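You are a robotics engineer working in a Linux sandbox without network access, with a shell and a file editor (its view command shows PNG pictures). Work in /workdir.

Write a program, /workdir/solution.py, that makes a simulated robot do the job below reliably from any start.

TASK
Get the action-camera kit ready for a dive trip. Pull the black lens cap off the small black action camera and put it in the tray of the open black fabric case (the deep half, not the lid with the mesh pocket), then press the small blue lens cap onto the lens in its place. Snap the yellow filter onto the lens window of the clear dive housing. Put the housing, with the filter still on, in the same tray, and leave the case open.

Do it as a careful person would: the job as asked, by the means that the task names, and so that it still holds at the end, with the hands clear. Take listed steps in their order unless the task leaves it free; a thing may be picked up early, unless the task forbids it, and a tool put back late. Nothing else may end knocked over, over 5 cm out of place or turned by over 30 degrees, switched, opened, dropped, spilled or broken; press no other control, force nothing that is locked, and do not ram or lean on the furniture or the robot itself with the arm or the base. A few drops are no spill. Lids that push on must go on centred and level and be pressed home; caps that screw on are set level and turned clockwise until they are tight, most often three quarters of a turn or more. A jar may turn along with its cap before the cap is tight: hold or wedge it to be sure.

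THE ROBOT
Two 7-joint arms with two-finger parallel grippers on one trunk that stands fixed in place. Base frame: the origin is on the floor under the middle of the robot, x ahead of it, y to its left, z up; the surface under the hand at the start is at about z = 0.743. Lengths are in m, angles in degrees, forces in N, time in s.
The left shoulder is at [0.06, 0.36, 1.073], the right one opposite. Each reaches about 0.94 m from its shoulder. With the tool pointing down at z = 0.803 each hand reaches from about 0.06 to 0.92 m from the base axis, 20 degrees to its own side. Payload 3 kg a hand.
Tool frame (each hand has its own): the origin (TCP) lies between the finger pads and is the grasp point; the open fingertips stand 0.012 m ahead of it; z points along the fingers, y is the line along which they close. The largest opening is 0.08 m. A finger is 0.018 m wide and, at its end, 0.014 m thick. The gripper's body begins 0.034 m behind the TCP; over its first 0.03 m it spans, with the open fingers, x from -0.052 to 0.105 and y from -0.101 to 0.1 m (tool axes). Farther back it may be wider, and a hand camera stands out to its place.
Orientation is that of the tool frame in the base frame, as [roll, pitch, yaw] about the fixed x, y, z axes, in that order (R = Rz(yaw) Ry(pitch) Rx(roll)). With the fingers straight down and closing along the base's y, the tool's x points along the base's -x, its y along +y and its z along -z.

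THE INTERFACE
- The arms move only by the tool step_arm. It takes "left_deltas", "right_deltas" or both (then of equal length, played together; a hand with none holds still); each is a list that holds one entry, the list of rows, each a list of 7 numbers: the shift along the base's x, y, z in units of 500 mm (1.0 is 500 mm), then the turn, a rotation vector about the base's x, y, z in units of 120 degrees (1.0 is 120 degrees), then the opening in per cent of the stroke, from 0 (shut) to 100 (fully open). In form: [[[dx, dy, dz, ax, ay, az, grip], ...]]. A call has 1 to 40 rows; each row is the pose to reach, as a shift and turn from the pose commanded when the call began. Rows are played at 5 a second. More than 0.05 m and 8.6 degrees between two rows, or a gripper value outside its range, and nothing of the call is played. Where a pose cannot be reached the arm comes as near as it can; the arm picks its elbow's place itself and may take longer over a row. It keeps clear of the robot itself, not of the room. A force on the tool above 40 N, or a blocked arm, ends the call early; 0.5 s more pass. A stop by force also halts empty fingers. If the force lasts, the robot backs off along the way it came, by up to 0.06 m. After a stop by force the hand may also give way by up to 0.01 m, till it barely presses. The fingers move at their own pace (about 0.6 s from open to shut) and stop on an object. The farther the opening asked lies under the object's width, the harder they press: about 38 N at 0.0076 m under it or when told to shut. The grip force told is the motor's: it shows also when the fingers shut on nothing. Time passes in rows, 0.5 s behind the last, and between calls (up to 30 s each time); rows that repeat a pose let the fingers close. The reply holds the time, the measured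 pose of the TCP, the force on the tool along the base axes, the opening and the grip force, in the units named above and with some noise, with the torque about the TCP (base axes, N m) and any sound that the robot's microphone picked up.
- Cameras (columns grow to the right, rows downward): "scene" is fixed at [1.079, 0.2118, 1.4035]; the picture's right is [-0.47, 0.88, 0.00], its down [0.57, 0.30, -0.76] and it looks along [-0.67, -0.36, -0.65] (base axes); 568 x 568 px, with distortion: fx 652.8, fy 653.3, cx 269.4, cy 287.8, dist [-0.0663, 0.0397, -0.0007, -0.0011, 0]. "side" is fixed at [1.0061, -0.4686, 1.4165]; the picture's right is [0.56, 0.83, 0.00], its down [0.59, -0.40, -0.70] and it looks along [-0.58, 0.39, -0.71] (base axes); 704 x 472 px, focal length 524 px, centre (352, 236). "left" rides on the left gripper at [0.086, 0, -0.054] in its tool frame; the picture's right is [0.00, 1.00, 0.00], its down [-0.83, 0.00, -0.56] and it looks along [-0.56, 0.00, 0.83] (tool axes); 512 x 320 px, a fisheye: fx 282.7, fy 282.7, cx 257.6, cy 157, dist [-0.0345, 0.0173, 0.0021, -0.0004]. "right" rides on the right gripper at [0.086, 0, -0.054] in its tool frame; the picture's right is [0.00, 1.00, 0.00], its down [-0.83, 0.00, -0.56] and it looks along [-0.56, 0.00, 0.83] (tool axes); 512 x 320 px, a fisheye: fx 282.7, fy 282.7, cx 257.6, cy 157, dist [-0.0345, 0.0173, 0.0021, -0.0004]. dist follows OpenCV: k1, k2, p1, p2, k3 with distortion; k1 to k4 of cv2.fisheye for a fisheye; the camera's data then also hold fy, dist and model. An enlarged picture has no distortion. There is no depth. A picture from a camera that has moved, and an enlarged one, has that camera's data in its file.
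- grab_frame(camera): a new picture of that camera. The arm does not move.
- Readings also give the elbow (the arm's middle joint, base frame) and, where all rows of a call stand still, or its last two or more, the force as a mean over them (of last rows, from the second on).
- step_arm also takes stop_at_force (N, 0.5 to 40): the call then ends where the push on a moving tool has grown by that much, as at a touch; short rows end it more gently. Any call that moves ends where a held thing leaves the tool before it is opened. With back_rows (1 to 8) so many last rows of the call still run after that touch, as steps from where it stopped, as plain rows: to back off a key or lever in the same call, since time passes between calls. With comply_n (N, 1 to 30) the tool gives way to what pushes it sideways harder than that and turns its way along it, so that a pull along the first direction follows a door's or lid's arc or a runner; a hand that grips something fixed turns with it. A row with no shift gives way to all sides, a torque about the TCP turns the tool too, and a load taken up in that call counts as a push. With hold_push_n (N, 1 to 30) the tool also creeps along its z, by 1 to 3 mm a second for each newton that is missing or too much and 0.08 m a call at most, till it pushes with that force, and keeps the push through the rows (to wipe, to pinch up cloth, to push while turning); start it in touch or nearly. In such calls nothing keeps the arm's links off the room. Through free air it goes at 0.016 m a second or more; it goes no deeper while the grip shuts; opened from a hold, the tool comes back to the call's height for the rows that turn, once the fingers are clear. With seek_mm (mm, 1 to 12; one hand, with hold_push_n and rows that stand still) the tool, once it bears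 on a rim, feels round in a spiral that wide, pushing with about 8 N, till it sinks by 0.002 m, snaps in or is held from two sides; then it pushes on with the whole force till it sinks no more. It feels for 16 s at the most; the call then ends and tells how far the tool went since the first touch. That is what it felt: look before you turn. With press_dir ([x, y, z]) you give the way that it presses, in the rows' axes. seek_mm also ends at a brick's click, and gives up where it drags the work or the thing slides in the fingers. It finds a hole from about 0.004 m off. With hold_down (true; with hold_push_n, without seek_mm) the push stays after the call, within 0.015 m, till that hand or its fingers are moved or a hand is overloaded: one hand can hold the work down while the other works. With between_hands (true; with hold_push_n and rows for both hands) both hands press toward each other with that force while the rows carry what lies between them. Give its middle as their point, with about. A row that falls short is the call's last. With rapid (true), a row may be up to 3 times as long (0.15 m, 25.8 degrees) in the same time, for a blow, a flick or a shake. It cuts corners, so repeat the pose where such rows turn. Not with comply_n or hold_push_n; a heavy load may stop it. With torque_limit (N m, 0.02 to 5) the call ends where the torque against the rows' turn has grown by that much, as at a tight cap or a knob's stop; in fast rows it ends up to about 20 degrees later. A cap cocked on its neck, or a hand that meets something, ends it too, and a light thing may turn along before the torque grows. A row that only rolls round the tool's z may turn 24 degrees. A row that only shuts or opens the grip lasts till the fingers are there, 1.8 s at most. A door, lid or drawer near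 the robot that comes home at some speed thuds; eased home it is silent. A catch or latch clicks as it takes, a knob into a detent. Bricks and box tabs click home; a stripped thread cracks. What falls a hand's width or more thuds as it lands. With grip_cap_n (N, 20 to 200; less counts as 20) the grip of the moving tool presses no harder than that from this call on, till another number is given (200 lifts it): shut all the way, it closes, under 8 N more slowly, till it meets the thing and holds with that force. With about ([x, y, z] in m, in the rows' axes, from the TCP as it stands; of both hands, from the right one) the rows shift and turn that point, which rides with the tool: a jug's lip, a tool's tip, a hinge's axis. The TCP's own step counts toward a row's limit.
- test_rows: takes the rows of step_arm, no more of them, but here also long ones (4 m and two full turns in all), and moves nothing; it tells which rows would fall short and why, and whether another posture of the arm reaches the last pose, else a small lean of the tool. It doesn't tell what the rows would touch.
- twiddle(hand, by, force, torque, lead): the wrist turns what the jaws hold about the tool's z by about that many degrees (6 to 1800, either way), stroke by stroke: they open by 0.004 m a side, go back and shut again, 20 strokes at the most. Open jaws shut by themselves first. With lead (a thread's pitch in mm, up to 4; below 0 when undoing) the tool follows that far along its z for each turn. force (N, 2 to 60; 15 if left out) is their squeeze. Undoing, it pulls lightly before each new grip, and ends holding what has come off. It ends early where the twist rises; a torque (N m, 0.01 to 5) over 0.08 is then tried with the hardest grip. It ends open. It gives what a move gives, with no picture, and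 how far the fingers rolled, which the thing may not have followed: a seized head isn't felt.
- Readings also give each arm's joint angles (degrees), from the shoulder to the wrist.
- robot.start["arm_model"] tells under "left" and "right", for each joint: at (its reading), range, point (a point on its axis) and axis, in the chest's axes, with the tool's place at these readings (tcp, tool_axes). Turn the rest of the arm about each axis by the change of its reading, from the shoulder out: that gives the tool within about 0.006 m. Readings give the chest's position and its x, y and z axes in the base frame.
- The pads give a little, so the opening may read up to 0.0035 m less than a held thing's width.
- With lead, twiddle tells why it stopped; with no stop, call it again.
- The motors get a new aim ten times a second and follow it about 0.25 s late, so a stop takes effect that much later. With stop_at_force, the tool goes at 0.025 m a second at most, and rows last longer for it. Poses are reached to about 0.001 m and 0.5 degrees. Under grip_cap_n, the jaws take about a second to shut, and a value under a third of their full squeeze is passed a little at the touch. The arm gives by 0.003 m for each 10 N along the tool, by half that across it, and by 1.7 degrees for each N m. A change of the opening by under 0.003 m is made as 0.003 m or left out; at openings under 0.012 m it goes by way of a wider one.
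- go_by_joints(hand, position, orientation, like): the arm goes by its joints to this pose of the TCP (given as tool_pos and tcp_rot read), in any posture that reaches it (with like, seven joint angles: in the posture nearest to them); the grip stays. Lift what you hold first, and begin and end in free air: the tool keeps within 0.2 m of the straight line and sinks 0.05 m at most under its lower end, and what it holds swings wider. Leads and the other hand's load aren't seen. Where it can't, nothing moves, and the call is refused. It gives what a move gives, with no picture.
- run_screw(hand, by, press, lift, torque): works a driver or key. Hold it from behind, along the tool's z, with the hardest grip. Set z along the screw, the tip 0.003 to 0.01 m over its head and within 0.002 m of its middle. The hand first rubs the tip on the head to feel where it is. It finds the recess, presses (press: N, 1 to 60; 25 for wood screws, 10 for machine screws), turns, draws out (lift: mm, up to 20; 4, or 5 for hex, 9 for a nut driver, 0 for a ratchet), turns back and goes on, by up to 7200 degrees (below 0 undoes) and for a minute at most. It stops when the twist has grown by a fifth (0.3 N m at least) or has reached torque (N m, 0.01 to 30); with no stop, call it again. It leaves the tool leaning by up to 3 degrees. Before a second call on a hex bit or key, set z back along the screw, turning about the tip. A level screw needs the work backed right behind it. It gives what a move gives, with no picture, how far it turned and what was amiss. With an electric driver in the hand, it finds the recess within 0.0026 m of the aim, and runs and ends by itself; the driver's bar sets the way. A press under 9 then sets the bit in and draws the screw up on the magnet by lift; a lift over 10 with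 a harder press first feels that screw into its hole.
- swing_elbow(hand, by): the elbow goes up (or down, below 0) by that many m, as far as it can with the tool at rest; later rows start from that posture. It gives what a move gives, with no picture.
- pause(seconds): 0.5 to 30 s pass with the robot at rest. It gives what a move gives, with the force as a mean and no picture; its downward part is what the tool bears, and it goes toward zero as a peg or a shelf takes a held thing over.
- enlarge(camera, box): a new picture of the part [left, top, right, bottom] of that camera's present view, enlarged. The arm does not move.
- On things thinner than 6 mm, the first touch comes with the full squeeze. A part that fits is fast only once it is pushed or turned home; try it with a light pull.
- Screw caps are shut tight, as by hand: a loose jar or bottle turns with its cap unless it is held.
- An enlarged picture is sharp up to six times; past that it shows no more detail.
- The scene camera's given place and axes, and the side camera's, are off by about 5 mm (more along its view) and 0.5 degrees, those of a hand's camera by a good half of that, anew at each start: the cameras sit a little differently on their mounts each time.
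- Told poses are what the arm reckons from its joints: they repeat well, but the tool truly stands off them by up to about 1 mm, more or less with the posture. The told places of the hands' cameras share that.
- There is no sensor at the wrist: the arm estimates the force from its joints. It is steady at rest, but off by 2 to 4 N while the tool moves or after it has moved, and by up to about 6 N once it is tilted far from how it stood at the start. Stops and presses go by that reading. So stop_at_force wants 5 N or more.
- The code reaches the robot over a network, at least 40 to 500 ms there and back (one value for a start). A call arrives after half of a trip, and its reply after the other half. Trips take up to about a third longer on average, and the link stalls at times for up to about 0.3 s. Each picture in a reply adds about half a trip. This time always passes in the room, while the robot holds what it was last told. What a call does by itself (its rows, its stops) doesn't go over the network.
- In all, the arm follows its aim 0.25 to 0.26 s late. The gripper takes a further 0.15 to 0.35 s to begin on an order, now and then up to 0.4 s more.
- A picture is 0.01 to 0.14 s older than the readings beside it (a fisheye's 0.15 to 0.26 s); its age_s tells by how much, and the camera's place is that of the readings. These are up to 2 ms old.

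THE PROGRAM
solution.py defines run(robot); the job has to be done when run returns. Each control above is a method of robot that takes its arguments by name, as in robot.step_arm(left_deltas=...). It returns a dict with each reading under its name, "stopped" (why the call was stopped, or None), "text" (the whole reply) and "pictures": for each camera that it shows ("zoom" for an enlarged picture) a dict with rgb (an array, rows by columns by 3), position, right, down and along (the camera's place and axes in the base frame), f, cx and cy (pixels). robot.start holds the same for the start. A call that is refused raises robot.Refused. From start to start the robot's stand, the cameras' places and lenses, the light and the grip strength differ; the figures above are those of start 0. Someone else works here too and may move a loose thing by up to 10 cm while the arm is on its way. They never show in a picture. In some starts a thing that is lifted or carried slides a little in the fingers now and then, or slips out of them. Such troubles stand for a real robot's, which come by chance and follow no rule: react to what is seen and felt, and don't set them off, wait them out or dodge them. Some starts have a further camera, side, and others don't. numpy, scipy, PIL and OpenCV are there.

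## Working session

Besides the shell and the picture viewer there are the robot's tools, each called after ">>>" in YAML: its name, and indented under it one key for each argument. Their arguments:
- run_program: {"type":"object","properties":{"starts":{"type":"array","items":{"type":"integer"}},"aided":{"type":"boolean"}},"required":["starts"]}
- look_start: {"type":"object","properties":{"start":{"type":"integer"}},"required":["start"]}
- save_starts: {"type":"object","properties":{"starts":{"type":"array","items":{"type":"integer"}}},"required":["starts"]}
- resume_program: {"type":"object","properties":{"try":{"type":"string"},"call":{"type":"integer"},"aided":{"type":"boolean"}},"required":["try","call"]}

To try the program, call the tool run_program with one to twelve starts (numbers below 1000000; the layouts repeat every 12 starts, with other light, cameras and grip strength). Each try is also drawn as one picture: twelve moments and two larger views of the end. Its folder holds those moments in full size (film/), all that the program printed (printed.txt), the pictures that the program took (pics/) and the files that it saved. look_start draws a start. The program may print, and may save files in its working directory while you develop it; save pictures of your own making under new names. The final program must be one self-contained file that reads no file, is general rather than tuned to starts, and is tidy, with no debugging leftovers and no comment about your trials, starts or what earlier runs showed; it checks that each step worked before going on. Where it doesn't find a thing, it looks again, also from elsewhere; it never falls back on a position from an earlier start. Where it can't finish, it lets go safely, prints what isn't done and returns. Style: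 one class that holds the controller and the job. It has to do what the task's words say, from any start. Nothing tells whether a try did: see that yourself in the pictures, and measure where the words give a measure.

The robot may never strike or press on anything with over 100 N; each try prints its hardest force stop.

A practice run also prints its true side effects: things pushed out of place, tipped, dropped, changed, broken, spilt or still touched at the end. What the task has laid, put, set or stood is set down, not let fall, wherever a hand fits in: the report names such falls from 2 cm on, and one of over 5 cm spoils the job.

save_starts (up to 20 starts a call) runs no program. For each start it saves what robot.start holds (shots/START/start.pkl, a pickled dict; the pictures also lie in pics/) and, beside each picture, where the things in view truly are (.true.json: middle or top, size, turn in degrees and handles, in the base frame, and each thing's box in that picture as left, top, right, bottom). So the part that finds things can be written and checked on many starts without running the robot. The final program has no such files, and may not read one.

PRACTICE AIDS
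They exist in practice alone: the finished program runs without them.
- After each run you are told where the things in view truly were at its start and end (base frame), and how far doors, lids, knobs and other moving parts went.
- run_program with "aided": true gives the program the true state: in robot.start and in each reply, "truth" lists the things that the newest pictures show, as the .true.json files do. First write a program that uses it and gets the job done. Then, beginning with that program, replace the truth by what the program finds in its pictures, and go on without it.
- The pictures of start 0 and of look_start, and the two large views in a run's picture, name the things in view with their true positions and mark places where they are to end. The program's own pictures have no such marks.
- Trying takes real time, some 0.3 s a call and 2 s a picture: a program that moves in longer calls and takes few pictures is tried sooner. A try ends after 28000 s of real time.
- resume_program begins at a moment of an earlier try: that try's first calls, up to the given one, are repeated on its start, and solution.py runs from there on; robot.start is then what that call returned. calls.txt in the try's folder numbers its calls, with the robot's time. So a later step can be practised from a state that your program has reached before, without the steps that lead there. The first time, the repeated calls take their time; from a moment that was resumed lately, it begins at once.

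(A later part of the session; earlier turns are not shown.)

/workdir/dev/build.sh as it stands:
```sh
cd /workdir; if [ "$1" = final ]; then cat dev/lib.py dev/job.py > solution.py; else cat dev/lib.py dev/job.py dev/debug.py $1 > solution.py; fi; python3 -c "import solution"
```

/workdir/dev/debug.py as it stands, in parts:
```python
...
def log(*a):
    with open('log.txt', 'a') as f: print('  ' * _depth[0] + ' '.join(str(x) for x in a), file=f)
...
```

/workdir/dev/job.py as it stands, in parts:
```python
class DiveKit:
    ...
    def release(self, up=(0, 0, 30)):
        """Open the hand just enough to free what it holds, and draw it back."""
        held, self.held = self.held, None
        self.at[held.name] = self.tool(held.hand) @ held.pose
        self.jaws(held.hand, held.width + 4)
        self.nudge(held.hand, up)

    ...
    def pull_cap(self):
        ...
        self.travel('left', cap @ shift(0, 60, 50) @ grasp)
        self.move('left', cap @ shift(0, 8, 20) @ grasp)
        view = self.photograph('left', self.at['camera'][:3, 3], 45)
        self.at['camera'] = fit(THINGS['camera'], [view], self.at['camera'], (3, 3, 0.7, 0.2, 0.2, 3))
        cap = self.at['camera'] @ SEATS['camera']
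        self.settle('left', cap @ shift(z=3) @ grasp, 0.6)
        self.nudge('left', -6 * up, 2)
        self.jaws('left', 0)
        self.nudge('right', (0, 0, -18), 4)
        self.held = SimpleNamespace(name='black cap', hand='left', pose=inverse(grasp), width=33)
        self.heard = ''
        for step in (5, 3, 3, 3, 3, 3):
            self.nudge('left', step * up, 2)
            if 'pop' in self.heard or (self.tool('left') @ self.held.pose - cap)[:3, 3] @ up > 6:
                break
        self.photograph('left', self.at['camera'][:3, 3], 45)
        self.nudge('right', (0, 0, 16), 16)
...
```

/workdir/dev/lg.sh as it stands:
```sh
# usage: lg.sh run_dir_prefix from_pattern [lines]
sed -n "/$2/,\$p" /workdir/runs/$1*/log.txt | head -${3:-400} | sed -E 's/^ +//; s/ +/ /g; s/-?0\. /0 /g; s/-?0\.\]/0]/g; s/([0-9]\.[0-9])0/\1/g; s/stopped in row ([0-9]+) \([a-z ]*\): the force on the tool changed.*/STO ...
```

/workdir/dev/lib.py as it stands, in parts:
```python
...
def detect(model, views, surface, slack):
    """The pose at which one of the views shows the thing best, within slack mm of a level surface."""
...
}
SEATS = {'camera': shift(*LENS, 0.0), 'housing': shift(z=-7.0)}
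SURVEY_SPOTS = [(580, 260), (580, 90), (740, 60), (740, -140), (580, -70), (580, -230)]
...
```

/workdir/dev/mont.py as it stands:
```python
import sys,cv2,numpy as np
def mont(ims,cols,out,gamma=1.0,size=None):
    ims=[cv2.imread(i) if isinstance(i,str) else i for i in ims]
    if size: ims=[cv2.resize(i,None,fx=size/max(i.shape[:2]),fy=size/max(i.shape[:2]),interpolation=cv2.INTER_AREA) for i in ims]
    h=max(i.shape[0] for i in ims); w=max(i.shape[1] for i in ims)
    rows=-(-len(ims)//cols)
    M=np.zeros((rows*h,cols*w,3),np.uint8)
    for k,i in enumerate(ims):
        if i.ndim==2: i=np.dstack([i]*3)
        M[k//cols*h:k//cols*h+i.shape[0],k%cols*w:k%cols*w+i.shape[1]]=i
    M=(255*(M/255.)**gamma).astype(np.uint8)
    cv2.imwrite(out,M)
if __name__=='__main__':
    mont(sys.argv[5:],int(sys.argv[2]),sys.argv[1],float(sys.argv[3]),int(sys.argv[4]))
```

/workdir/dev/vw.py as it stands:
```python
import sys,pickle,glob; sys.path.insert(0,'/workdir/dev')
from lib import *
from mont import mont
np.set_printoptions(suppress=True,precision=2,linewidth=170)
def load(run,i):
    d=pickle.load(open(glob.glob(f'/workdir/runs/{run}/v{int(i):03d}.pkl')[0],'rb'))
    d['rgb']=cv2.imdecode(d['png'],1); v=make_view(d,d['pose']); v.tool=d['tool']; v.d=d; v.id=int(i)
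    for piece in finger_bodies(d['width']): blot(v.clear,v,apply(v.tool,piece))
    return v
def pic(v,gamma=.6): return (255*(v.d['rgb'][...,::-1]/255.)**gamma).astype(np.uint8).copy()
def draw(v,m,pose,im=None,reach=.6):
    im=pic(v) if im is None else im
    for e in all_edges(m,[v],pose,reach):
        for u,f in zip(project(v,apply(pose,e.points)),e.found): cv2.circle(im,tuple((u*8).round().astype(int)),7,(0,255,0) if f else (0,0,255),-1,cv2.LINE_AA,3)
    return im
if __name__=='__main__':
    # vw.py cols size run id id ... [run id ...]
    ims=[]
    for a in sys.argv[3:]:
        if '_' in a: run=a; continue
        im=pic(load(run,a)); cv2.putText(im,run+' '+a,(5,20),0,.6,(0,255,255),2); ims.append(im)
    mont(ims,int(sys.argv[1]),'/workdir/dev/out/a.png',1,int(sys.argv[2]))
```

View /workdir/runs/014_start0/film.png

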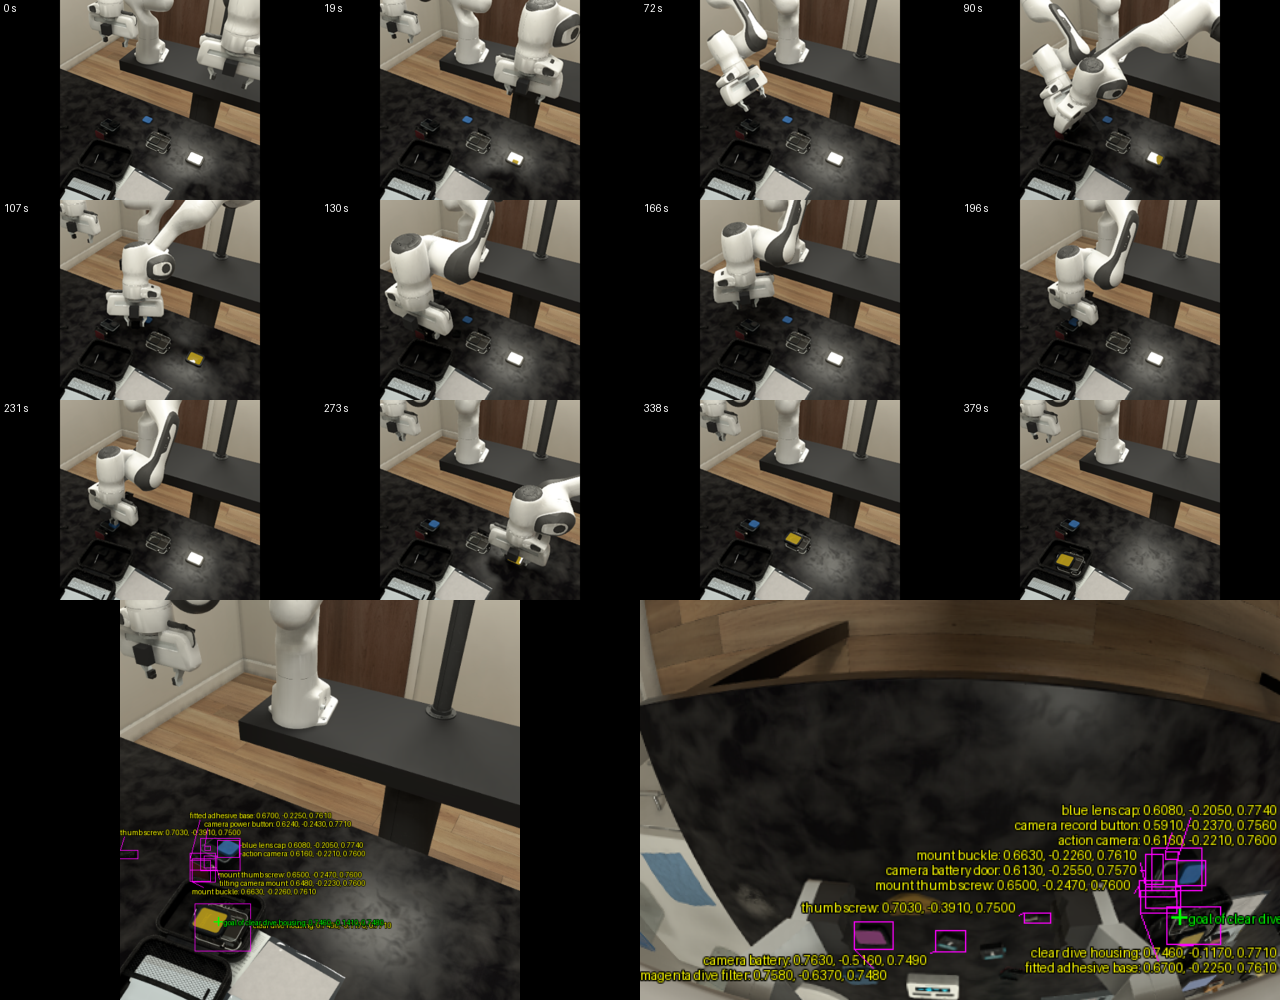

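```bash
cd /workdir && sh dev/lg.sh 014 "#135 t" 170 150 | grep -v -E "^(<|> locate|> release|> take|> plan)" | awk '!/^#/ || /view|heard|STOP/ || NR<14 || NR>42' 
```

```text
#135 t223 r [ 0.2 0 -2. 0 0 0 ] -> (605.2 -204.7 790.6 | h-4.4 t-4.6,-0.0) F [-2.3 -0.6 6.2] w0.0/0 g 29.1 
#136 t224 r [ 0.2 0 -2. 0 0 0 ] -> (605.4 -204.5 789.9 | h-4.4 t-4.5,-0.0) F [-2.4 -0.3 6.5] w0.0/0 g 29.3 heard: snap
#137 t226 r [ 0.2 0 -2. 0 0 0 ] -> (605.7 -204.4 789.8 | h-4.4 t-4.6,-0.0) F [-3.5 -0.5 10.8] w0.0/0 g 29.5 
#138 t228 r [ 0.2 0 -2. 0 0 0 ] -> (606.2 -204.2 789.8 | h-4.4 t-4.6,-0.0) F [-4.9 -0.7 15.5] w0.0/0 g 29.5 
#139 t229 r [ 0.2 0 -2. 0 0 0 ] -> (606.5 -204.2 789.7 | h-4.39 t-4.7,0.1) F [-4.4 0.0 19.8] w0.0/0 g 29.1 
#140 t231 r [ 0.2 0 -2. 0 0 0 ] -> (606.7 -204.3 789.5 | h-4.38 t-4.7,0.2) F [-6.7 1.3 24.6] w0.0/0 g 29.5 
#141 t233 r [ 0.2 0 -2. 0 0 0 ] -> (607.0 -204.2 789.4 | h-4.49 t-4.7,0.1) F [-7.2 -0.4 29.4] w0.0/0 g 29.1 
#142 t234 r [ 0.2 0 -2. 0 0 0 ] -> (607.3 -204.3 789.5 | h-4.48 t-4.8,0.2) F [-8.6 -0.5 34.2] w0.0/0 g 29.3 
#143 t236 r [-3.8 0.6 49.8 0 0 0 ] -> (602.8 -204.2 824.1 | h-4.4 t-4.5,0.0) F [0.5 1.2 -2.3] w0.0/0 g 29.0 
#144 view 26 right
> mate left filter housing
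#145 t238 r [ 0 0 9. 0 0 0] -> (602.4 -204.7 832.8 | h-4.41 t-4.5,-0.1) F [-0.3 1.3 -1.8] w0.0/0 g 29.8 
#146 t240 r [-202.4 -295.3 140.3 0.3 4.5 4.4] -> (400.4 -499.4 973.2 | h0.1 t-0.3,-0.3) F [0.4 1.0 -1.1] w0.0/0 g 29.7 
#148 view 27 left
detect housing [27] (607.27 -34.62 783.17 | h-1.73 t0.14,-0.02) [0.69] 1.5s
#150 view 28 left
fit housing [27 28] (607.55 -34.79 783.25 | h-1.95 t-0.21,-0.39) d [ 0.29 -0.16 0.08 -0.38 0.36 -0.22] agree [0.53 0.71]
#152 view 29 left
detect filter [29] (593.66 119.77 745.11 | h178.13 t-0.11,0.04) [1.0] 0.3s
#155 view 30 left
fit filter [29 30] (593.82 119.6 744.72 | h178.14 t-0.28,0.34) d [-0.16 0.16 -0.39 0.3 0.18 0.01] agree [1.0 0.38]
> search filter
#158 view 31 left
detect filter [31] (592.74 119.28 744.59 | h178.22 t-0.0,-0.13) [1.0] 0.7s
#160 view 32 left
detect filter [32] (593.3 119.89 744.43 | h178.21 t0.02,0.05) [1.0] 0.3s
#163 view 33 left
fit filter [32 33] (593.4 119.63 743.82 | h178.13 t0.06,0.09) d [-0.11 0.26 -0.61 0.04 -0.04 -0.08] agree [1.0 1.0]
> settle left (593.42 119.65 756.82 | h-1.87 t0.06,-0.09) 0.5
#168 t270 l [-0.3 0.2 -2.8 0.1 -0.2 -0.2] -> (593.3 120.3 757.4 | h-2.2 t-0.1,0.1) F [0.5 -2.0 -0.1] w69.9/70 g 0.0 
#169 t271 l [ 0.1 -0.5 -0.5 0 0 0 ] -> (593.8 119.5 756.3 | h-2.2 t-0.1,0.1) F [-0.4 -0.9 0.4] w69.9/70 g 0.0 
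#170 view 34 left
fit filter [34] (593.18 119.39 744.05 | h178.09 t-0.0,0.04) d [ 0.22 0.25 0.23 -0.04 0.06 -0.04] agree [1.0]
#171 t273 l [0 0 0 0 0 0] -> (593.7 119.5 756.3 | h-2.2 t-0.1,0.1) F [-0.4 -1.0 0.3] w57.5/0 g 38.0 
#172 t275 l [ 0 0 46.8 0 0 0 ] -> (592.9 119.6 802.9 | h-2.2 t-0.1,0.1) F [-1.5 -1.8 0.0] w57.5/0 g 38.1 
#173 t277 l [ 40.4 -154.8 7.7 -0.3 0.2 0 ] -> (633.7 -35.1 810.3 | h-2.2 t-0.1,-0.2) F [-1.5 -1.9 0.6] w57.3/0 g 37.0 
#174 view 35 left
fit filter [35] (633.12 -35.12 795.07 | h177.9 t0.05,0.21) d [ 0.03 -0.48 -2.95 -0.16 -0.04 -0.2 ] agree [1.0]
fit housing [35] (606.77 -35.43 783.39 | h-2.04 t-0.12,-0.3) d [-0.76 -0.66 0.14 0.09 -0.09 -0.09] agree [0.87]
#175 t278 l [-14.2 -0.6 15.4 -0.1 0 0.1] -> (619.6 -35.5 826.3 | h-2.2 t-0.1,-0.3) F [-0.4 -1.4 -0.4] w57.3/0 g 37.1 
#176 view 36 left
fit filter [36] (618.95 -35.23 809.01 | h177.89 t0.03,0.22) d [-0.05 -0.01 -1.94 -0.02 0.03 -0.03] agree [1.0]
fit housing [36] (606.84 -35.31 783.26 | h-1.99 t-0.06,-0.24) d [ 0.07 0.12 -0.13 0.06 -0.06 0.05] agree [0.89]
#177 t280 l [-12.2 0.2 -22.8 0.1 0 0.2] -> (607.1 -36.1 803.8 | h-1.8 t-0.1,-0.3) F [0.3 -1.5 1.5] w57.3/0 g 36.5 
#178 view 37 left
fit filter [37] (607.03 -35.79 786.27 | h178.45 t-0.02,0.2) d [-0.03 0.01 -0.06 0 0.04 -0.01] agree [1.0]
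> settle left (607.43 -35.24 802.59 | h-2.02 t-0.06,-0.24) 0.22
#179 t281 l [ 0.3 0.7 -1. 0 0 0 ] -> (607.7 -34.7 802.6 | h-1.7 t-0.1,-0.3) F [0.5 -1.9 2.1] w57.3/0 g 36.3 
#180 t282 l [-0.2 -0.4 0 0 0 0 ] -> (607.8 -34.7 802.6 | h-1.7 t-0.1,-0.3) F [0.3 -1.9 2.0] w57.3/0 g 37.1 
#181 t283 l [-0.3 -0.4 0 0 0 0 ] -> (607.3 -36.0 802.5 | h-1.7 t-0.1,-0.3) F [-0.3 -1.1 1.9] w57.3/0 g 36.4 
#182 t284 l [ 0.1 0.6 0.1 0 0 0 ] -> (606.9 -35.2 802.7 | h-1.7 t-0.1,-0.3) F [-0.2 -1.6 1.2] w57.3/0 g 36.4 
#183 t285 l [ 0.4 0 -0.1 0 0 0 ] -> (607.8 -34.7 802.6 | h-1.7 t-0.1,-0.3) F [-0.8 -1.2 -0.2] w57.3/0 g 36.7 
#184 t286 l [-0.3 -0.4 0 0 0 0 ] -> (607.3 -35.9 802.6 | h-1.7 t-0.1,-0.3) F [0.0 -2.3 0.1] w57.3/0 g 36.8 
#185 t287 l [ 0.1 0.5 0 0 0 0 ] -> (607.2 -35.4 802.5 | h-1.7 t-0.1,-0.3) F [-0.5 -2.1 0.6] w57.3/0 g 36.9 
#186 t288 l [0 0 -1. 0 0 0] -> (607.4 -35.7 801.4 | h-1.7 t-0.1,-0.3) F [-0.6 -1.9 1.2] w57.3/0 g 36.5 
#187 t290 l [0 0 -1. 0 0 0] -> (607.3 -35.5 800.4 | h-1.7 t-0.1,-0.3) F [-0.5 -2.0 1.4] w57.3/0 g 37.5 
#188 t291 l [0 0 -1. 0 0 0] -> (607.4 -35.3 799.4 | h-1.7 t-0.1,-0.3) F [-1.1 -2.2 2.0] w57.3/0 g 37.2 
#189 t292 l [0 0 -1. 0 0 0] -> (607.3 -35.2 798.3 | h-1.7 t-0.1,-0.3) F [0.6 -3.5 1.4] w57.3/0 g 36.4 
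#190 t293 l [0 0 -1. 0 0 0] -> (607.3 -35.3 797.3 | h-1.7 t-0.1,-0.3) F [1.6 -2.7 1.0] w57.3/0 g 37.2 
#191 t294 l [0 0 -1. 0 0 0] -> (607.4 -35.5 796.2 | h-1.7 t-0.1,-0.3) F [1.0 -2.8 0.4] w57.3/0 g 36.6 
#192 t296 l [0 0 -1. 0 0 0] -> (607.4 -35.5 795.7 | h-1.7 t-0.1,-0.2) F [0.4 -2.8 1.6] w57.3/0 g 37.3 
#193 t297 l [0 0 -1. 0 0 0] -> (607.3 -35.5 795.6 | h-1.7 t-0.1,-0.2) F [0.4 -2.8 3.2] w57.3/0 g 36.9 
#194 t298 l [0 0 -1. 0 0 0] -> (607.4 -35.7 795.6 | h-1.7 t-0.1,-0.2) F [0.2 -2.6 5.1] w57.3/0 g 36.6 
#195 t299 l [0 0 -1. 0 0 0] -> (607.6 -35.9 795.5 | h-1.7 t-0.1,-0.2) F [0.3 -2.5 6.9] w57.3/0 g 36.9 
#196 t301 l [0 0 -1. 0 0 0] -> (607.5 -35.7 795.5 | h-1.7 t-0.1,-0.3) F [0.4 -3.1 8.9] w57.3/0 g 37.1 
#197 t302 l [0 0 -1. 0 0 0] -> (607.8 -35.9 795.4 | h-1.7 t-0.1,-0.3) F [-0.2 -2.5 10.3] w57.3/0 g 37.1 
#198 t303 l [0 0 -1. 0 0 0] -> (607.8 -35.9 795.4 | h-1.7 t-0.1,-0.3) F [-0.6 -2.3 12.1] w57.3/0 g 36.8 
#199 t304 l [0 0 -1. 0 0 0] -> (607.8 -35.8 795.3 | h-1.7 t-0.2,-0.3) F [-1.0 -1.7 14.0] w57.3/0 g 36.8 
#200 view 38 left
#201 t306 l [0 0 3. 0 0 0] -> (607.7 -35.7 795.5 | h-1.7 t-0.1,-0.3) F [0.1 -2.6 8.7] w57.3/0 g 37.5 
#202 t308 l [0 0 0 0 0 0] -> (607.7 -35.8 795.7 | h-1.7 t-0.1,-0.2) F [0.6 -2.9 0.4] w61.3/62 g 0.1 
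#203 t310 l [ 0 0 50 0 0 0] -> (607.4 -34.9 841.2 | h-1.7 t-0.1,-0.2) F [-0.6 -1.5 0.3] w61.3/62 g 0.0 
#204 view 39 left
> press left (606.87 -35.23 802.26 | h-1.99 t0.06,-0.24) 36
#205 t311 l [ -0.5 -0.3 -18.9 0 0.2 -0.3] -> (606.4 -35.8 822.2 | h-2.2 t0.4,-0.5) F [-0.3 -1.2 1.4] w36.3/36 g 0.1 
> settle left (606.87 -35.23 804.26 | h-1.99 t0.06,-0.24) 0.5
#206 t312 l [ 0.5 0.6 -17.9 0.2 -0.3 0.2] -> (607.4 -34.9 804.7 | h-2.2 t-0.1,-0.2) F [0.3 -1.1 0.3] w36.3/36 g 0.1 
#207 t314 l [-0.4 -0.3 -0.4 0 0 0 ] -> (607.0 -35.1 804.4 | h-2.2 t-0.1,-0.2) F [-0.5 -1.4 0.8] w36.3/36 g 0.1 
#208 t315 l [0 0 -2. 0 0 0] -> (607.4 -35.0 802.0 | h-2.2 t-0.1,-0.2) F [0.5 -2.1 0.2] w36.3/36 g 0.0 
#209 t316 l [0 0 -2. 0 0 0] -> (607.1 -35.3 800.1 | h-2.2 t-0.1,-0.2) F [-1.0 -1.2 0.7] w36.3/36 g 0.0 
#210 t318 l [0 0 -2. 0 0 0] -> (607.2 -35.4 799.9 | h-2.2 t-0.1,-0.2) F [-1.6 -0.4 4.5] w36.3/36 g 0.5 
#211 t319 l [0 0 -2. 0 0 0] -> (607.3 -35.5 799.8 | h-2.2 t-0.1,-0.2) F [-2.4 0.5 8.7] w36.3/36 g 0.1 
#212 t321 l [0 0 -2. 0 0 0] -> (607.4 -35.6 799.7 | h-2.2 t-0.1,-0.2) F [-3.4 1.8 12.6] w36.3/36 g 0.2 
#213 t322 l [0 0 -2. 0 0 0] -> (607.5 -35.6 799.7 | h-2.2 t-0.1,-0.2) F [-3.8 2.5 14.7] w36.3/36 g 0.0 
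#214 t324 l [0 0 -2. 0 0 0] -> (607.0 -35.1 798.6 | h-2.2 t0.0,-0.1) F [-5.3 3.8 16.7] w36.3/36 g 0.2 heard: snap
#215 t325 l [0 0 -2. 0 0 0] -> (607.1 -35.2 798.6 | h-2.2 t0.0,-0.1) F [-5.4 3.9 20.4] w36.3/36 g 0.2 
#216 t326 l [0 0 -2. 0 0 0] -> (607.1 -35.2 798.6 | h-2.2 t-0.1,-0.1) F [-6.4 4.9 24.4] w36.3/36 g 0.3 
#217 t328 l [0 0 -2. 0 0 0] -> (607.2 -35.3 798.5 | h-2.2 t-0.1,-0.1) F [-7.4 6.0 28.4] w36.3/36 g 0.0 
#218 t329 l [0 0 -2. 0 0 0] -> (607.3 -35.4 798.5 | h-2.2 t-0.1,-0.1) F [-8.3 7.0 32.4] w36.3/36 g 0.3 
#219 t331 l [0 0 -2. 0 0 0] -> (607.3 -35.4 798.5 | h-2.2 t-0.1,-0.1) F [-7.0 4.7 36.2] w36.3/36 g 0.5 
#220 t333 l [ 0.1 0.2 50 0 0 0 ] -> (607.2 -35.1 830.0 | h-2.2 t-0.1,-0.2) F [-0.5 -1.8 1.4] w36.3/36 g 0.1 
#221 view 40 left
> stow_housing
#222 t334 l [ 0 0 3.1 0 0 0 ] -> (607.1 -35.1 833.0 | h-2.2 t-0.1,-0.2) F [0.3 -1.4 -0.2] w36.3/36 g 0.0 
#223 t338 l [-207.1 535.1 140.1 0.2 0.1 2.2] -> (399.6 500.1 973.6 | h0.3 t-0.2,0.2) F [-1.4 -1.8 0.8] w36.3/36 g 0.1 
#224 t341 r [321.4 338.3 -50.4 0.2 0.4 39.9] -> (722.0 -160.7 922.5 | h39.9 t0.2,0.2) F [-0.8 0.0 -3.1] w0.0/0 g 29.7 
#225 view 41 right
detect case [41] (743.53 -142.3 783.13 | h8.49 t0.17,0.04) [0.68] 2.7s
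#226 t346 r [ 7.5 18.4 -22.1 -0.1 -0.3 -39.9] -> (729.4 -142.8 901.2 | h0.0 t0.0,-0.2) F [0.4 1.7 -0.7] w0.0/0 g 29.2 
#227 view 42 right
fit case [41 42] (743.57 -142.2 782.71 | h8.62 t0.33,0.34) d [ 0.05 0.1 -0.42 0.3 -0.16 0.13] agree [0.67 0.41]
#228 t348 r [-122.5 107.5 -66.9 0 0.1 -2. ] -> (606.6 -34.5 833.5 | h-2.0 t0.1,-0.2) F [-0.6 1.8 -0.5] w70.1/70 g 0.0 
#229 t351 r [ 0.3 -0.8 -42.2 0 0 0 ] G -> (607.6 -36.5 792.1 | h-2.0 t0.2,-0.1) F [-0.4 0.8 -0.1] w70.1/70 g 0.1 
> settle right (606.85 -35.29 789.26 | h-1.99 t0.06,-0.24) 0.5
#230 t352 r [-0.7 1.2 -2.8 -0.1 -0.1 0 ] -> (606.8 -34.7 789.4 | h-2.0 t-0.1,-0.5) F [-1.0 1.2 0.0] w70.1/70 g 0.0 
#231 t353 r [ 0 -0.5 -0.1 0 0 0 ] -> (606.7 -34.8 789.2 | h-2.0 t-0.1,-0.5) F [-0.9 1.2 0.1] w70.1/70 g 0.0 
#232 view 43 right
fit filter [43] (606.85 -36.1 776.82 | h178.32 t0.12,0.2) d [-0.04 0.76 0.55 -0.04 -0.06 0.31] agree [1.0]
#233 t355 r [0 0 0 0 0 0] -> (606.3 -35.1 789.5 | h-2.0 t-0.1,-0.6) F [-1.3 0.9 -0.3] w57.5/0 g 37.9 
> set_down (762.84 -129.16 780.12 | h-171.38 t-0.0,-0.0) 92
#234 t356 r [ 0 0 45.6 0 0 0 ] -> (606.6 -36.0 834.6 | h-2.0 t-0.1,-0.6) F [-0.3 2.0 -0.8] w57.5/0 g 37.6 
#235 t359 r [155.9 -92.2 0.5 0.3 -0.1 10.3] -> (762.2 -128.0 834.3 | h8.3 t-0.4,-0.2) F [-1.4 1.1 -2.3] w57.5/0 g 37.8 
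> settle right (762.5 -128.16 835.12 | h8.26 t-0.26,-0.3) 0.6
#236 t362 r [ 0.3 -0.2 -38.4 -0.1 0.1 0 ] G -> (762.5 -127.8 796.9 | h8.3 t-0.4,-0.2) F [-0.2 1.8 -1.3] w57.5/0 g 37.7 
#237 t363 r [ 0 0 -9. 0 0 0] G -> (762.7 -127.9 794.6 | h8.3 t-0.3,-0.3) F [0.2 1.8 0.3] w57.5/0 g 38.3 STOP6
#238 t365 r [0 0 2. 0 0 0] -> (762.6 -127.9 796.2 | h8.3 t-0.4,-0.2) F [2.2 1.5 -2.3] w57.5/0 g 37.5 
#239 t366 r [0 0 0 0 0 0] -> (762.6 -127.9 796.2 | h8.3 t-0.4,-0.2) F [1.7 1.7 -1.2] w61.6/62 g 0.1 
#240 t368 r [ 0 0 30 0 0 0] -> (762.3 -127.8 826.4 | h8.3 t-0.4,-0.2) F [-1.1 1.9 -1.8] w61.6/62 g 0.1 
#241 t369 r [ 0 0 6.7 0 0 0 ] -> (762.6 -127.8 832.8 | h8.3 t-0.4,-0.2) F [-0.5 0.8 -0.9] w61.6/62 g 0.1 
#242 t371 r [-41.3 -33.1 93.3 0 0.5 31.7] -> (721.7 -161.5 926.3 | h40.0 t0.2,-0.0) F [1.2 0.9 -0.4] w61.6/62 g 0.1 
#243 view 44 right
detect case [44] (744.36 -142.84 783.37 | h8.41 t-0.07,0.33) [0.66] 2.7s
#244 t376 r [ 8.6 18.7 -25.6 0.1 -0.2 -40 ] -> (729.9 -142.2 900.9 | h-0.2 t0.0,0.0) F [1.0 0.0 -0.8] w61.6/62 g 0.0 
#245 view 45 right
fit case [44 45] (744.57 -142.85 782.7 | h8.47 t0.03,0.91) d [ 0.21 -0.05 -0.67 0.58 -0.1 0.05] agree [0.63 0.23]
#246 t379 r [-329.9 -357.8 72.2 0 0 0.2] -> (399.5 -500.2 972.4 | h-0.1 t0.0,0.3) F [-0.1 1.7 -0.6] w61.6/62 g 0.1 
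```

```bash
cd /workdir && ls runs/014_start0/*.pkl | wc -l; python3 dev/vw.py 4 400 014_start0 9 15 20 21 22 23 24 25 26 32 34 35 36 37 38 39
```

```text
46
```

View /workdir/dev/out/a.png

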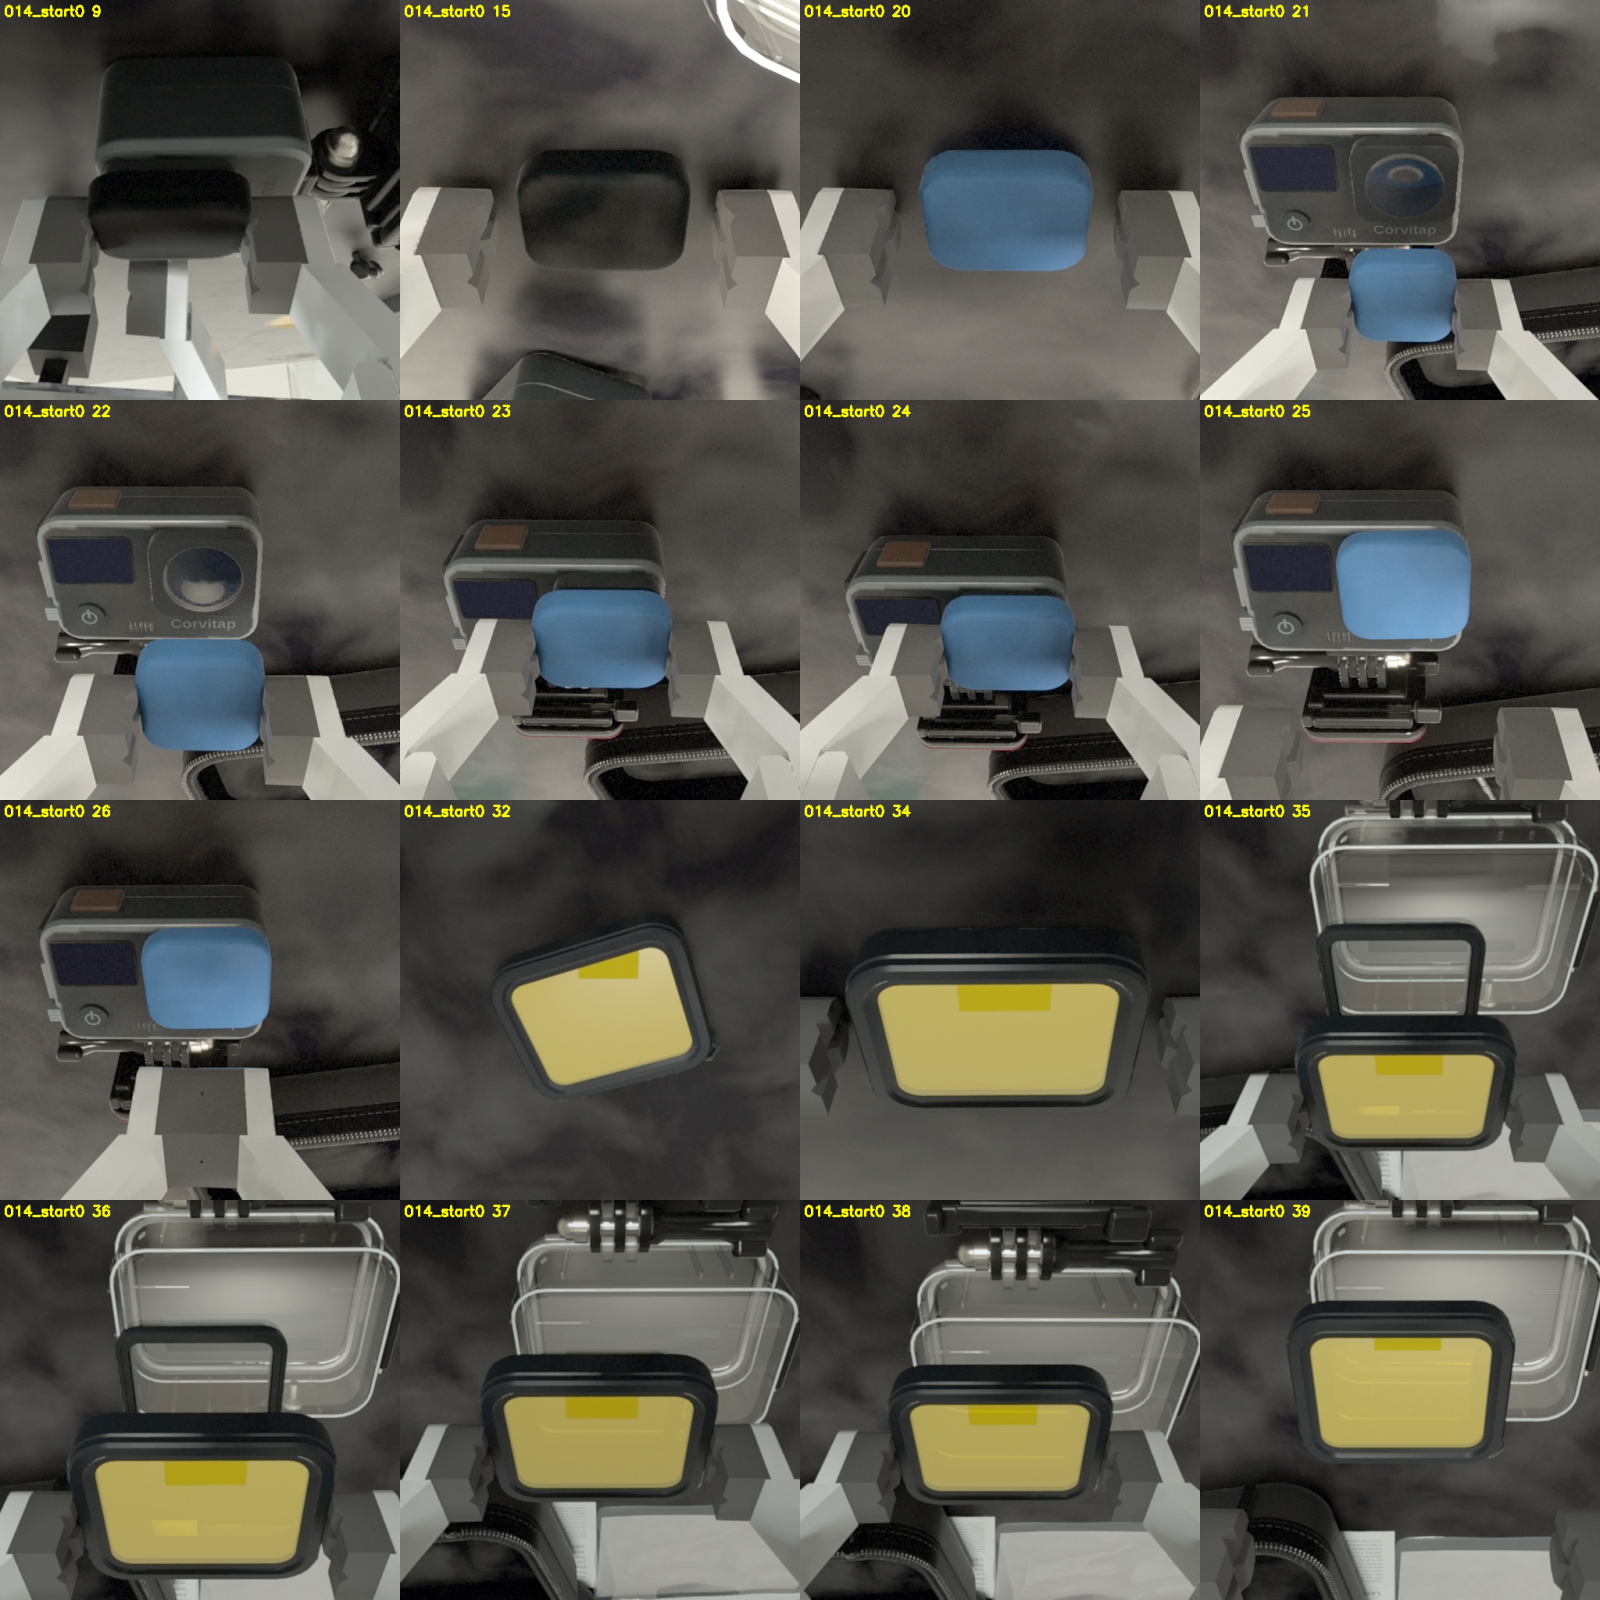

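```bash
cd /workdir && sed -i "s/'click'/'snap'/g" dev/job.py && sed -i "s/'housing': shift(z=-7.0)/'housing': shift(z=-6.4)/" dev/lib.py && sed -i "s/self.nudge('right', (0, 0, -18), 4)/self.nudge('right', (0, 0, -16), 4)/" dev/job.py && sh dev/build.sh
cat > dev/sm.sh <<'E'
# usage: sm.sh run_prefix : key events of each start
for d in /workdir/runs/$1*; do echo "== $(basename $d)"; grep -E "heard|!!|> search|passed its|left the|blocked|detect.*None|^> " $d/log.txt | sed -E 's/^ +//; s/ +/ /g; s/\[[^]]*\] -> //; s/\([^)]*\)//g' | uniq | cut -c1-${2:-130}; done
E
```

```text
(no output)
```

>>> run_program:
  starts: [1,2,4,5]
  aided: true

```text
start 1: the program ran to its end; ended at 361 s after 230 calls; force stops 0; side effects: none; picture: runs/015_start1/film.png
truly, at the start (base frame, m): action camera middle [0.62, -0.195, 0.751], turned -95.0 degrees; clear dive housing middle [0.596, 0.005, 0.757], turned -92.0 degrees; black storage case tray top [0.751, -0.116, 0.739], turned -82.0 degrees; yellow dive filter middle [0.6, 0.145, 0.739], turned -92.0 degrees; black lens cap middle [0.612, -0.179, 0.765], turned -95.0 degrees; camera power button middle [0.627, -0.217, 0.762], slid to -0.0 (shut 0.0, open 0.001); camera record button middle [0.594, -0.21, 0.747], slid to -0.0 (shut 0.0, open 0.001); camera battery door middle [0.616, -0.229, 0.748], turned to 0.2 degrees (shut 0.0, open 90.0); housing latch middle [0.605, 0.047, 0.748], turned to -0.0 degrees (shut 0.0, open 80.0); housing thumb screw middle [0.566, 0.02, 0.75], turned to 0.0 degrees (shut 0.0, open 180.0); mount thumb screw middle [0.653, -0.221, 0.751], turned to 0.0 degrees (shut 0.0, open 180.0); housing buckle middle [0.555, -0.004, 0.75], turned to 0.0 degrees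 (shut 0.0, open -50.0); tilting camera mount middle [0.652, -0.198, 0.751], turned -95.0 degrees; housing record button middle [0.637, 0.02, 0.75], slid to -0.0 (shut 0.0, open 0.003); mount buckle middle [0.667, -0.201, 0.752], turned to 0.0 degrees (shut 0.0, open 50.0); fitted adhesive base middle [0.673, -0.2, 0.752], turned -98.0 degrees
truly, at the end (base frame, m): action camera middle [0.622, -0.194, 0.751], turned -94.0 degrees; clear dive housing middle [0.75, -0.092, 0.762], turned -82.0 degrees; black storage case tray top [0.751, -0.116, 0.739], turned -82.0 degrees; parcel scale tare button middle [0.719, 0.535, 0.753], slid to -0.0 (shut 0.0, open 0.002); thumb screw middle [0.707, -0.365, 0.741], turned -62.0 degrees; camera battery door middle [0.619, -0.229, 0.748], turned to 0.2 degrees (shut 0.0, open 90.0); camera record button middle [0.596, -0.209, 0.747], slid to -0.0 (shut 0.0, open 0.001); camera power button middle [0.63, -0.216, 0.762], slid to -0.0 (shut 0.0, open 0.001); camera battery middle [0.765, -0.491, 0.74], turned -117.0 degrees; blue lens cap middle [0.614, -0.178, 0.765], turned -95.0 degrees; mount thumb screw middle [0.655, -0.22, 0.751], turned to 0.0 degrees (shut 0.0, open 180.0); magenta dive filter middle [0.76, -0.612, 0.739], turned -84.0 degrees; tilting camera mount middle [0.654, -0.197, 0.751], turned -94.0 degrees
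truly, parts that move: camera power button slides from 0 (shut) to 1 (open) mm: -0 at the start, -0 to -0 on the way, -0 at the end; camera record button slides from 0 (shut) to 1 (open) mm: -0 at the start, -0 to -0 on the way, -0 at the end; camera battery door turns from 0 (shut) to 90 (open) degrees: 0.2 at the start, 0.2 to 0.2 on the way, 0.2 at the end; housing latch turns from 0 (shut) to 80 (open) degrees: -0 at the start, -0 to -0 on the way, -0 at the end; housing thumb screw turns from 0 (shut) to 180 (open) degrees: 0 at the start, 0 to 0 on the way, 0 at the end; mount thumb screw turns from 0 (shut) to 180 (open) degrees: 0 at the start, 0 to 0 on the way, 0 at the end; housing buckle turns from 0 (shut) to -50 (open) degrees: 0 at the start, 0 to 0 on the way, -0 at the end; housing record button slides from 0 (shut) to 3 (open) mm: -0 at the start, -0 to -0 on the way, -0 at the end

start 2: the program ran to its end; ended at 369 s after 225 calls; force stops 0; side effects: none; picture: runs/015_start2/film.png
truly, at the start (base frame, m): action camera middle [0.661, -0.129, 0.749], turned -88.0 degrees; clear dive housing middle [0.612, 0.067, 0.755], turned -85.0 degrees; black storage case tray top [0.781, -0.034, 0.737], turned -75.0 degrees; camera power button middle [0.671, -0.149, 0.76], slid to -0.0 (shut 0.0, open 0.001); yellow dive filter middle [0.598, 0.207, 0.737], turned -85.0 degrees; camera battery door middle [0.661, -0.163, 0.746], turned to 0.2 degrees (shut 0.0, open 90.0); black lens cap middle [0.651, -0.113, 0.763], turned -88.0 degrees; mount thumb screw middle [0.696, -0.15, 0.749], turned to 0.0 degrees (shut 0.0, open 180.0); blue storage case zip middle [0.741, 0.356, 0.758], slid to 0.104 (shut 0.104, open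 0.0); camera record button middle [0.637, -0.146, 0.745], slid to -0.0 (shut 0.0, open 0.001); thumb screw middle [0.768, -0.286, 0.739], turned -55.0 degrees; tilting camera mount middle [0.693, -0.127, 0.748], turned -88.0 degrees; mount buckle middle [0.708, -0.128, 0.75], turned to 0.0 degrees (shut 0.0, open 50.0); fitted adhesive base middle [0.714, -0.127, 0.75], turned -91.0 degrees; blue storage case lid middle [0.805, 0.409, 0.791], turned to -0.0 degrees (shut 0.0, open 180.0); housing latch middle [0.616, 0.11, 0.745], turned to -0.0 degrees (shut 0.0, open 80.0)
truly, at the end (base frame, m): action camera middle [0.659, -0.129, 0.749], turned -88.0 degrees; clear dive housing middle [0.777, -0.011, 0.76], turned -74.0 degrees; black storage case tray top [0.781, -0.034, 0.737], turned -75.0 degrees; parcel scale tare button middle [0.668, 0.609, 0.751], slid to -0.0 (shut 0.0, open 0.002); blue storage case zip middle [0.741, 0.356, 0.758], slid to 0.104 (shut 0.104, open 0.0); parcel scale middle [0.749, 0.671, 0.741], turned -85.0 degrees; blue storage case lid middle [0.805, 0.409, 0.791], turned to -0.0 degrees (shut 0.0, open 180.0)
truly, parts that move: camera power button slides from 0 (shut) to 1 (open) mm: -0 at the start, -0 to -0 on the way, -0 at the end; camera battery door turns from 0 (shut) to 90 (open) degrees: 0.2 at the start, 0.2 to 0.2 on the way, 0.2 at the end; mount thumb screw turns from 0 (shut) to 180 (open) degrees: 0 at the start, 0 to 0 on the way, 0 at the end; blue storage case zip slides from 104 (shut) to 0 (open) mm: 104 at the start, 104 to 104 on the way, 104 at the end; camera record button slides from 0 (shut) to 1 (open) mm: -0 at the start, -0 to -0 on the way, -0 at the end; mount buckle turns from 0 (shut) to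 50 (open) degrees: 0 at the start, 0 to 0.3 on the way, 0.3 at the end; blue storage case lid turns from 0 (shut) to 180 (open) degrees: -0 at the start, -0 to -0 on the way, -0 at the end; housing latch turns from 0 (shut) to 80 (open) degrees: -0 at the start, -0 to -0 on the way, -0 at the end

start 4: the program ran to its end; ended at 355 s after 232 calls; force stops 0; side effects: none; picture: runs/015_start4/film.png
truly, at the start (base frame, m): action camera middle [0.644, -0.105, 0.757], turned -88.0 degrees; clear dive housing middle [0.594, 0.09, 0.762], turned -85.0 degrees; black storage case tray top [0.763, -0.01, 0.745], turned -74.0 degrees; battery door slide lock middle [0.654, -0.138, 0.765], slid to 0.0 (shut 0.0, open 0.005); black lens cap middle [0.634, -0.09, 0.77], turned -88.0 degrees; camera power button middle [0.654, -0.126, 0.767], slid to -0.0 (shut 0.0, open 0.001); camera battery door middle [0.645, -0.14, 0.753], turned to 0.2 degrees (shut 0.0, open 90.0); yellow dive filter middle [0.579, 0.229, 0.744], turned -85.0 degrees; blue storage case zip middle [0.721, 0.38, 0.766], slid to 0.104 (shut 0.104, open 0.0); mount thumb screw middle [0.68, -0.127, 0.756], turned to 0.0 degrees (shut 0.0, open 180.0); tilting camera mount middle [0.676, -0.104, 0.756], turned -88.0 degrees; blue lens cap middle [0.521, -0.017, 0.743], turned -85.0 degrees; housing latch middle [0.598, 0.132, 0.753], turned to -0.0 degrees (shut 0.0, open 80.0); mount buckle middle [0.691, -0.105, 0.757], turned to 0.0 degrees (shut 0.0, open 50.0); blue storage case lid middle [0.784, 0.433, 0.799], turned to -0.0 degrees (shut 0.0, open 180.0); fitted adhesive base middle [0.698, -0.103, 0.757], turned -91.0 degrees
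truly, at the end (base frame, m): action camera middle [0.644, -0.104, 0.756], turned -89.0 degrees; clear dive housing middle [0.761, 0.012, 0.767], turned -73.0 degrees; black storage case tray top [0.764, -0.009, 0.745], turned -75.0 degrees; parcel scale tare button middle [0.646, 0.632, 0.758], slid to -0.0 (shut 0.0, open 0.002); blue storage case zip middle [0.721, 0.38, 0.766], slid to 0.104 (shut 0.104, open 0.0); blue storage case lid middle [0.784, 0.433, 0.799], turned to -0.0 degrees (shut 0.0, open 180.0); parcel scale middle [0.727, 0.695, 0.748], turned -85.0 degrees; blue storage case middle [0.784, 0.433, 0.757], turned -89.0 degrees
truly, parts that move: battery door slide lock slides from 0 (shut) to 5 (open) mm: 0 at the start, 0 to 0 on the way, -0 at the end; camera power button slides from 0 (shut) to 1 (open) mm: -0 at the start, -0 to -0 on the way, -0 at the end; camera battery door turns from 0 (shut) to 90 (open) degrees: 0.2 at the start, 0.2 to 0.2 on the way, 0.2 at the end; blue storage case zip slides from 104 (shut) to 0 (open) mm: 104 at the start, 104 to 104 on the way, 104 at the end; mount thumb screw turns from 0 (shut) to 180 (open) degrees: 0 at the start, 0 to 0 on the way, 0 at the end; housing latch turns from 0 (shut) to 80 (open) degrees: -0 at the start, -0 to -0 on the way, -0 at the end; mount buckle turns from 0 (shut) to 50 (open) degrees: 0 at the start, 0 to 0.3 on the way, 0.3 at the end; blue storage case lid turns from 0 (shut) to 180 (open) degrees: -0 at the start, -0 to -0 on the way, -0 at the end

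start 5: the program ran to its end; ended at 301 s after 164 calls; force stops 0; side effects: none; picture: runs/015_start5/film.png
truly, at the start (base frame, m): action camera middle [0.676, -0.094, 0.767], turned -88.0 degrees; clear dive housing middle [0.628, 0.102, 0.772], turned -85.0 degrees; black storage case tray top [0.796, 0.001, 0.755], turned -75.0 degrees; camera power button middle [0.686, -0.114, 0.777], slid to -0.0 (shut 0.0, open 0.001); camera battery door middle [0.676, -0.128, 0.763], turned to 0.2 degrees (shut 0.0, open 90.0); black lens cap middle [0.666, -0.078, 0.781], turned -88.0 degrees; mount thumb screw middle [0.711, -0.116, 0.766], turned to 0.0 degrees (shut 0.0, open 180.0); tilting camera mount middle [0.708, -0.093, 0.766], turned -88.0 degrees; housing thumb screw middle [0.597, 0.114, 0.766], turned to 0.0 degrees (shut 0.0, open 180.0); mount buckle middle [0.723, -0.094, 0.767], turned to 0.0 degrees (shut 0.0, open 50.0); housing buckle middle [0.588, 0.088, 0.766], turned to 0.0 degrees (shut 0.0, open -50.0); fitted adhesive base middle [0.73, -0.092, 0.768], turned -91.0 degrees; housing latch middle [0.632, 0.145, 0.763], turned to -0.0 degrees (shut 0.0, open 80.0); yellow dive filter middle [0.615, 0.242, 0.755], turned -85.0 degrees; thumb screw middle [0.782, -0.252, 0.756], turned -55.0 degrees; housing record button middle [0.666, 0.122, 0.766], slid to -0.0 (shut 0.0, open 0.003)
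truly, at the end (base frame, m): action camera middle [0.676, -0.093, 0.767], turned -88.0 degrees; clear dive housing middle [0.628, 0.102, 0.772], turned -85.0 degrees; black storage case tray top [0.796, 0.001, 0.755], turned -75.0 degrees; housing latch middle [0.632, 0.145, 0.763], turned to -0.0 degrees (shut 0.0, open 80.0); housing record button middle [0.666, 0.122, 0.766], slid to -0.0 (shut 0.0, open 0.003); yellow dive filter middle [0.628, 0.206, 0.755], turned -84.0 degrees; housing thumb screw middle [0.597, 0.114, 0.766], turned to 0.0 degrees (shut 0.0, open 180.0); housing back door middle [0.636, 0.103, 0.751], turned to -0.0 degrees (shut 0.0, open 150.0); housing buckle middle [0.588, 0.088, 0.766], turned to 0.0 degrees (shut 0.0, open -50.0); black storage case zip middle [0.722, 0.035, 0.776], slid to 0.0 (shut 0.104, open 0.0); grey lens cloth middle [0.819, 0.166, 0.751], its own corners [[0.764, 0.231, 0.75], [0.768, 0.098, 0.753], [0.874, 0.101, 0.752], [0.87, 0.235, 0.75]], 100% lying open; clear cloth sleeve middle [0.819, 0.171, 0.751]; contents leaflet middle [0.814, 0.06, 0.75], its own corners [[0.759, 0.094, 0.75], [0.764, 0.02, 0.75], [0.869, 0.027, 0.75], [0.863, 0.101, 0.75]], 100% lying open; black storage case middle [0.798, 0.001, 0.768], turned -75.0 degrees; black lens cap middle [0.774, -0.032, 0.758], turned 105.0 degrees; blue lens cap middle [0.667, -0.078, 0.781], turned -88.0 degrees
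truly, parts that move: camera power button slides from 0 (shut) to 1 (open) mm: -0 at the start, -0 to -0 on the way, -0 at the end; camera battery door turns from 0 (shut) to 90 (open) degrees: 0.2 at the start, 0.2 to 0.2 on the way, 0.2 at the end; mount thumb screw turns from 0 (shut) to 180 (open) degrees: 0 at the start, 0 to 0 on the way, 0 at the end; housing thumb screw turns from 0 (shut) to 180 (open) degrees: 0 at the start, 0 to 0 on the way, 0 at the end; mount buckle turns from 0 (shut) to 50 (open) degrees: 0 at the start, 0 to 0.1 on the way, 0.1 at the end; housing buckle turns from 0 (shut) to -50 (open) degrees: 0 at the start, 0 to 0 on the way, 0 at the end; housing latch turns from 0 (shut) to 80 (open) degrees: -0 at the start, -0 to -0 on the way, -0 at the end; housing record button slides from 0 (shut) to 3 (open) mm: -0 at the start, -0 to -0 on the way, -0 at the end
~~~~~~^^^^^^^^^^^^^^^^
  File "solution.py", line 549, in travel
    self.move(hand, lifted(goal))
    ~~~~~~~~~^^^^^^^^^^^^^^^^^^^^
  File "solution.py", line 528, in move
    raise RuntimeError(f'the {hand} hand was stopped: {self.readings["stopped"]}')
RuntimeError: the left hand was stopped: stopped in row 4 (left hand): the held thing left the tool; the commanded pose is now the measured one
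```

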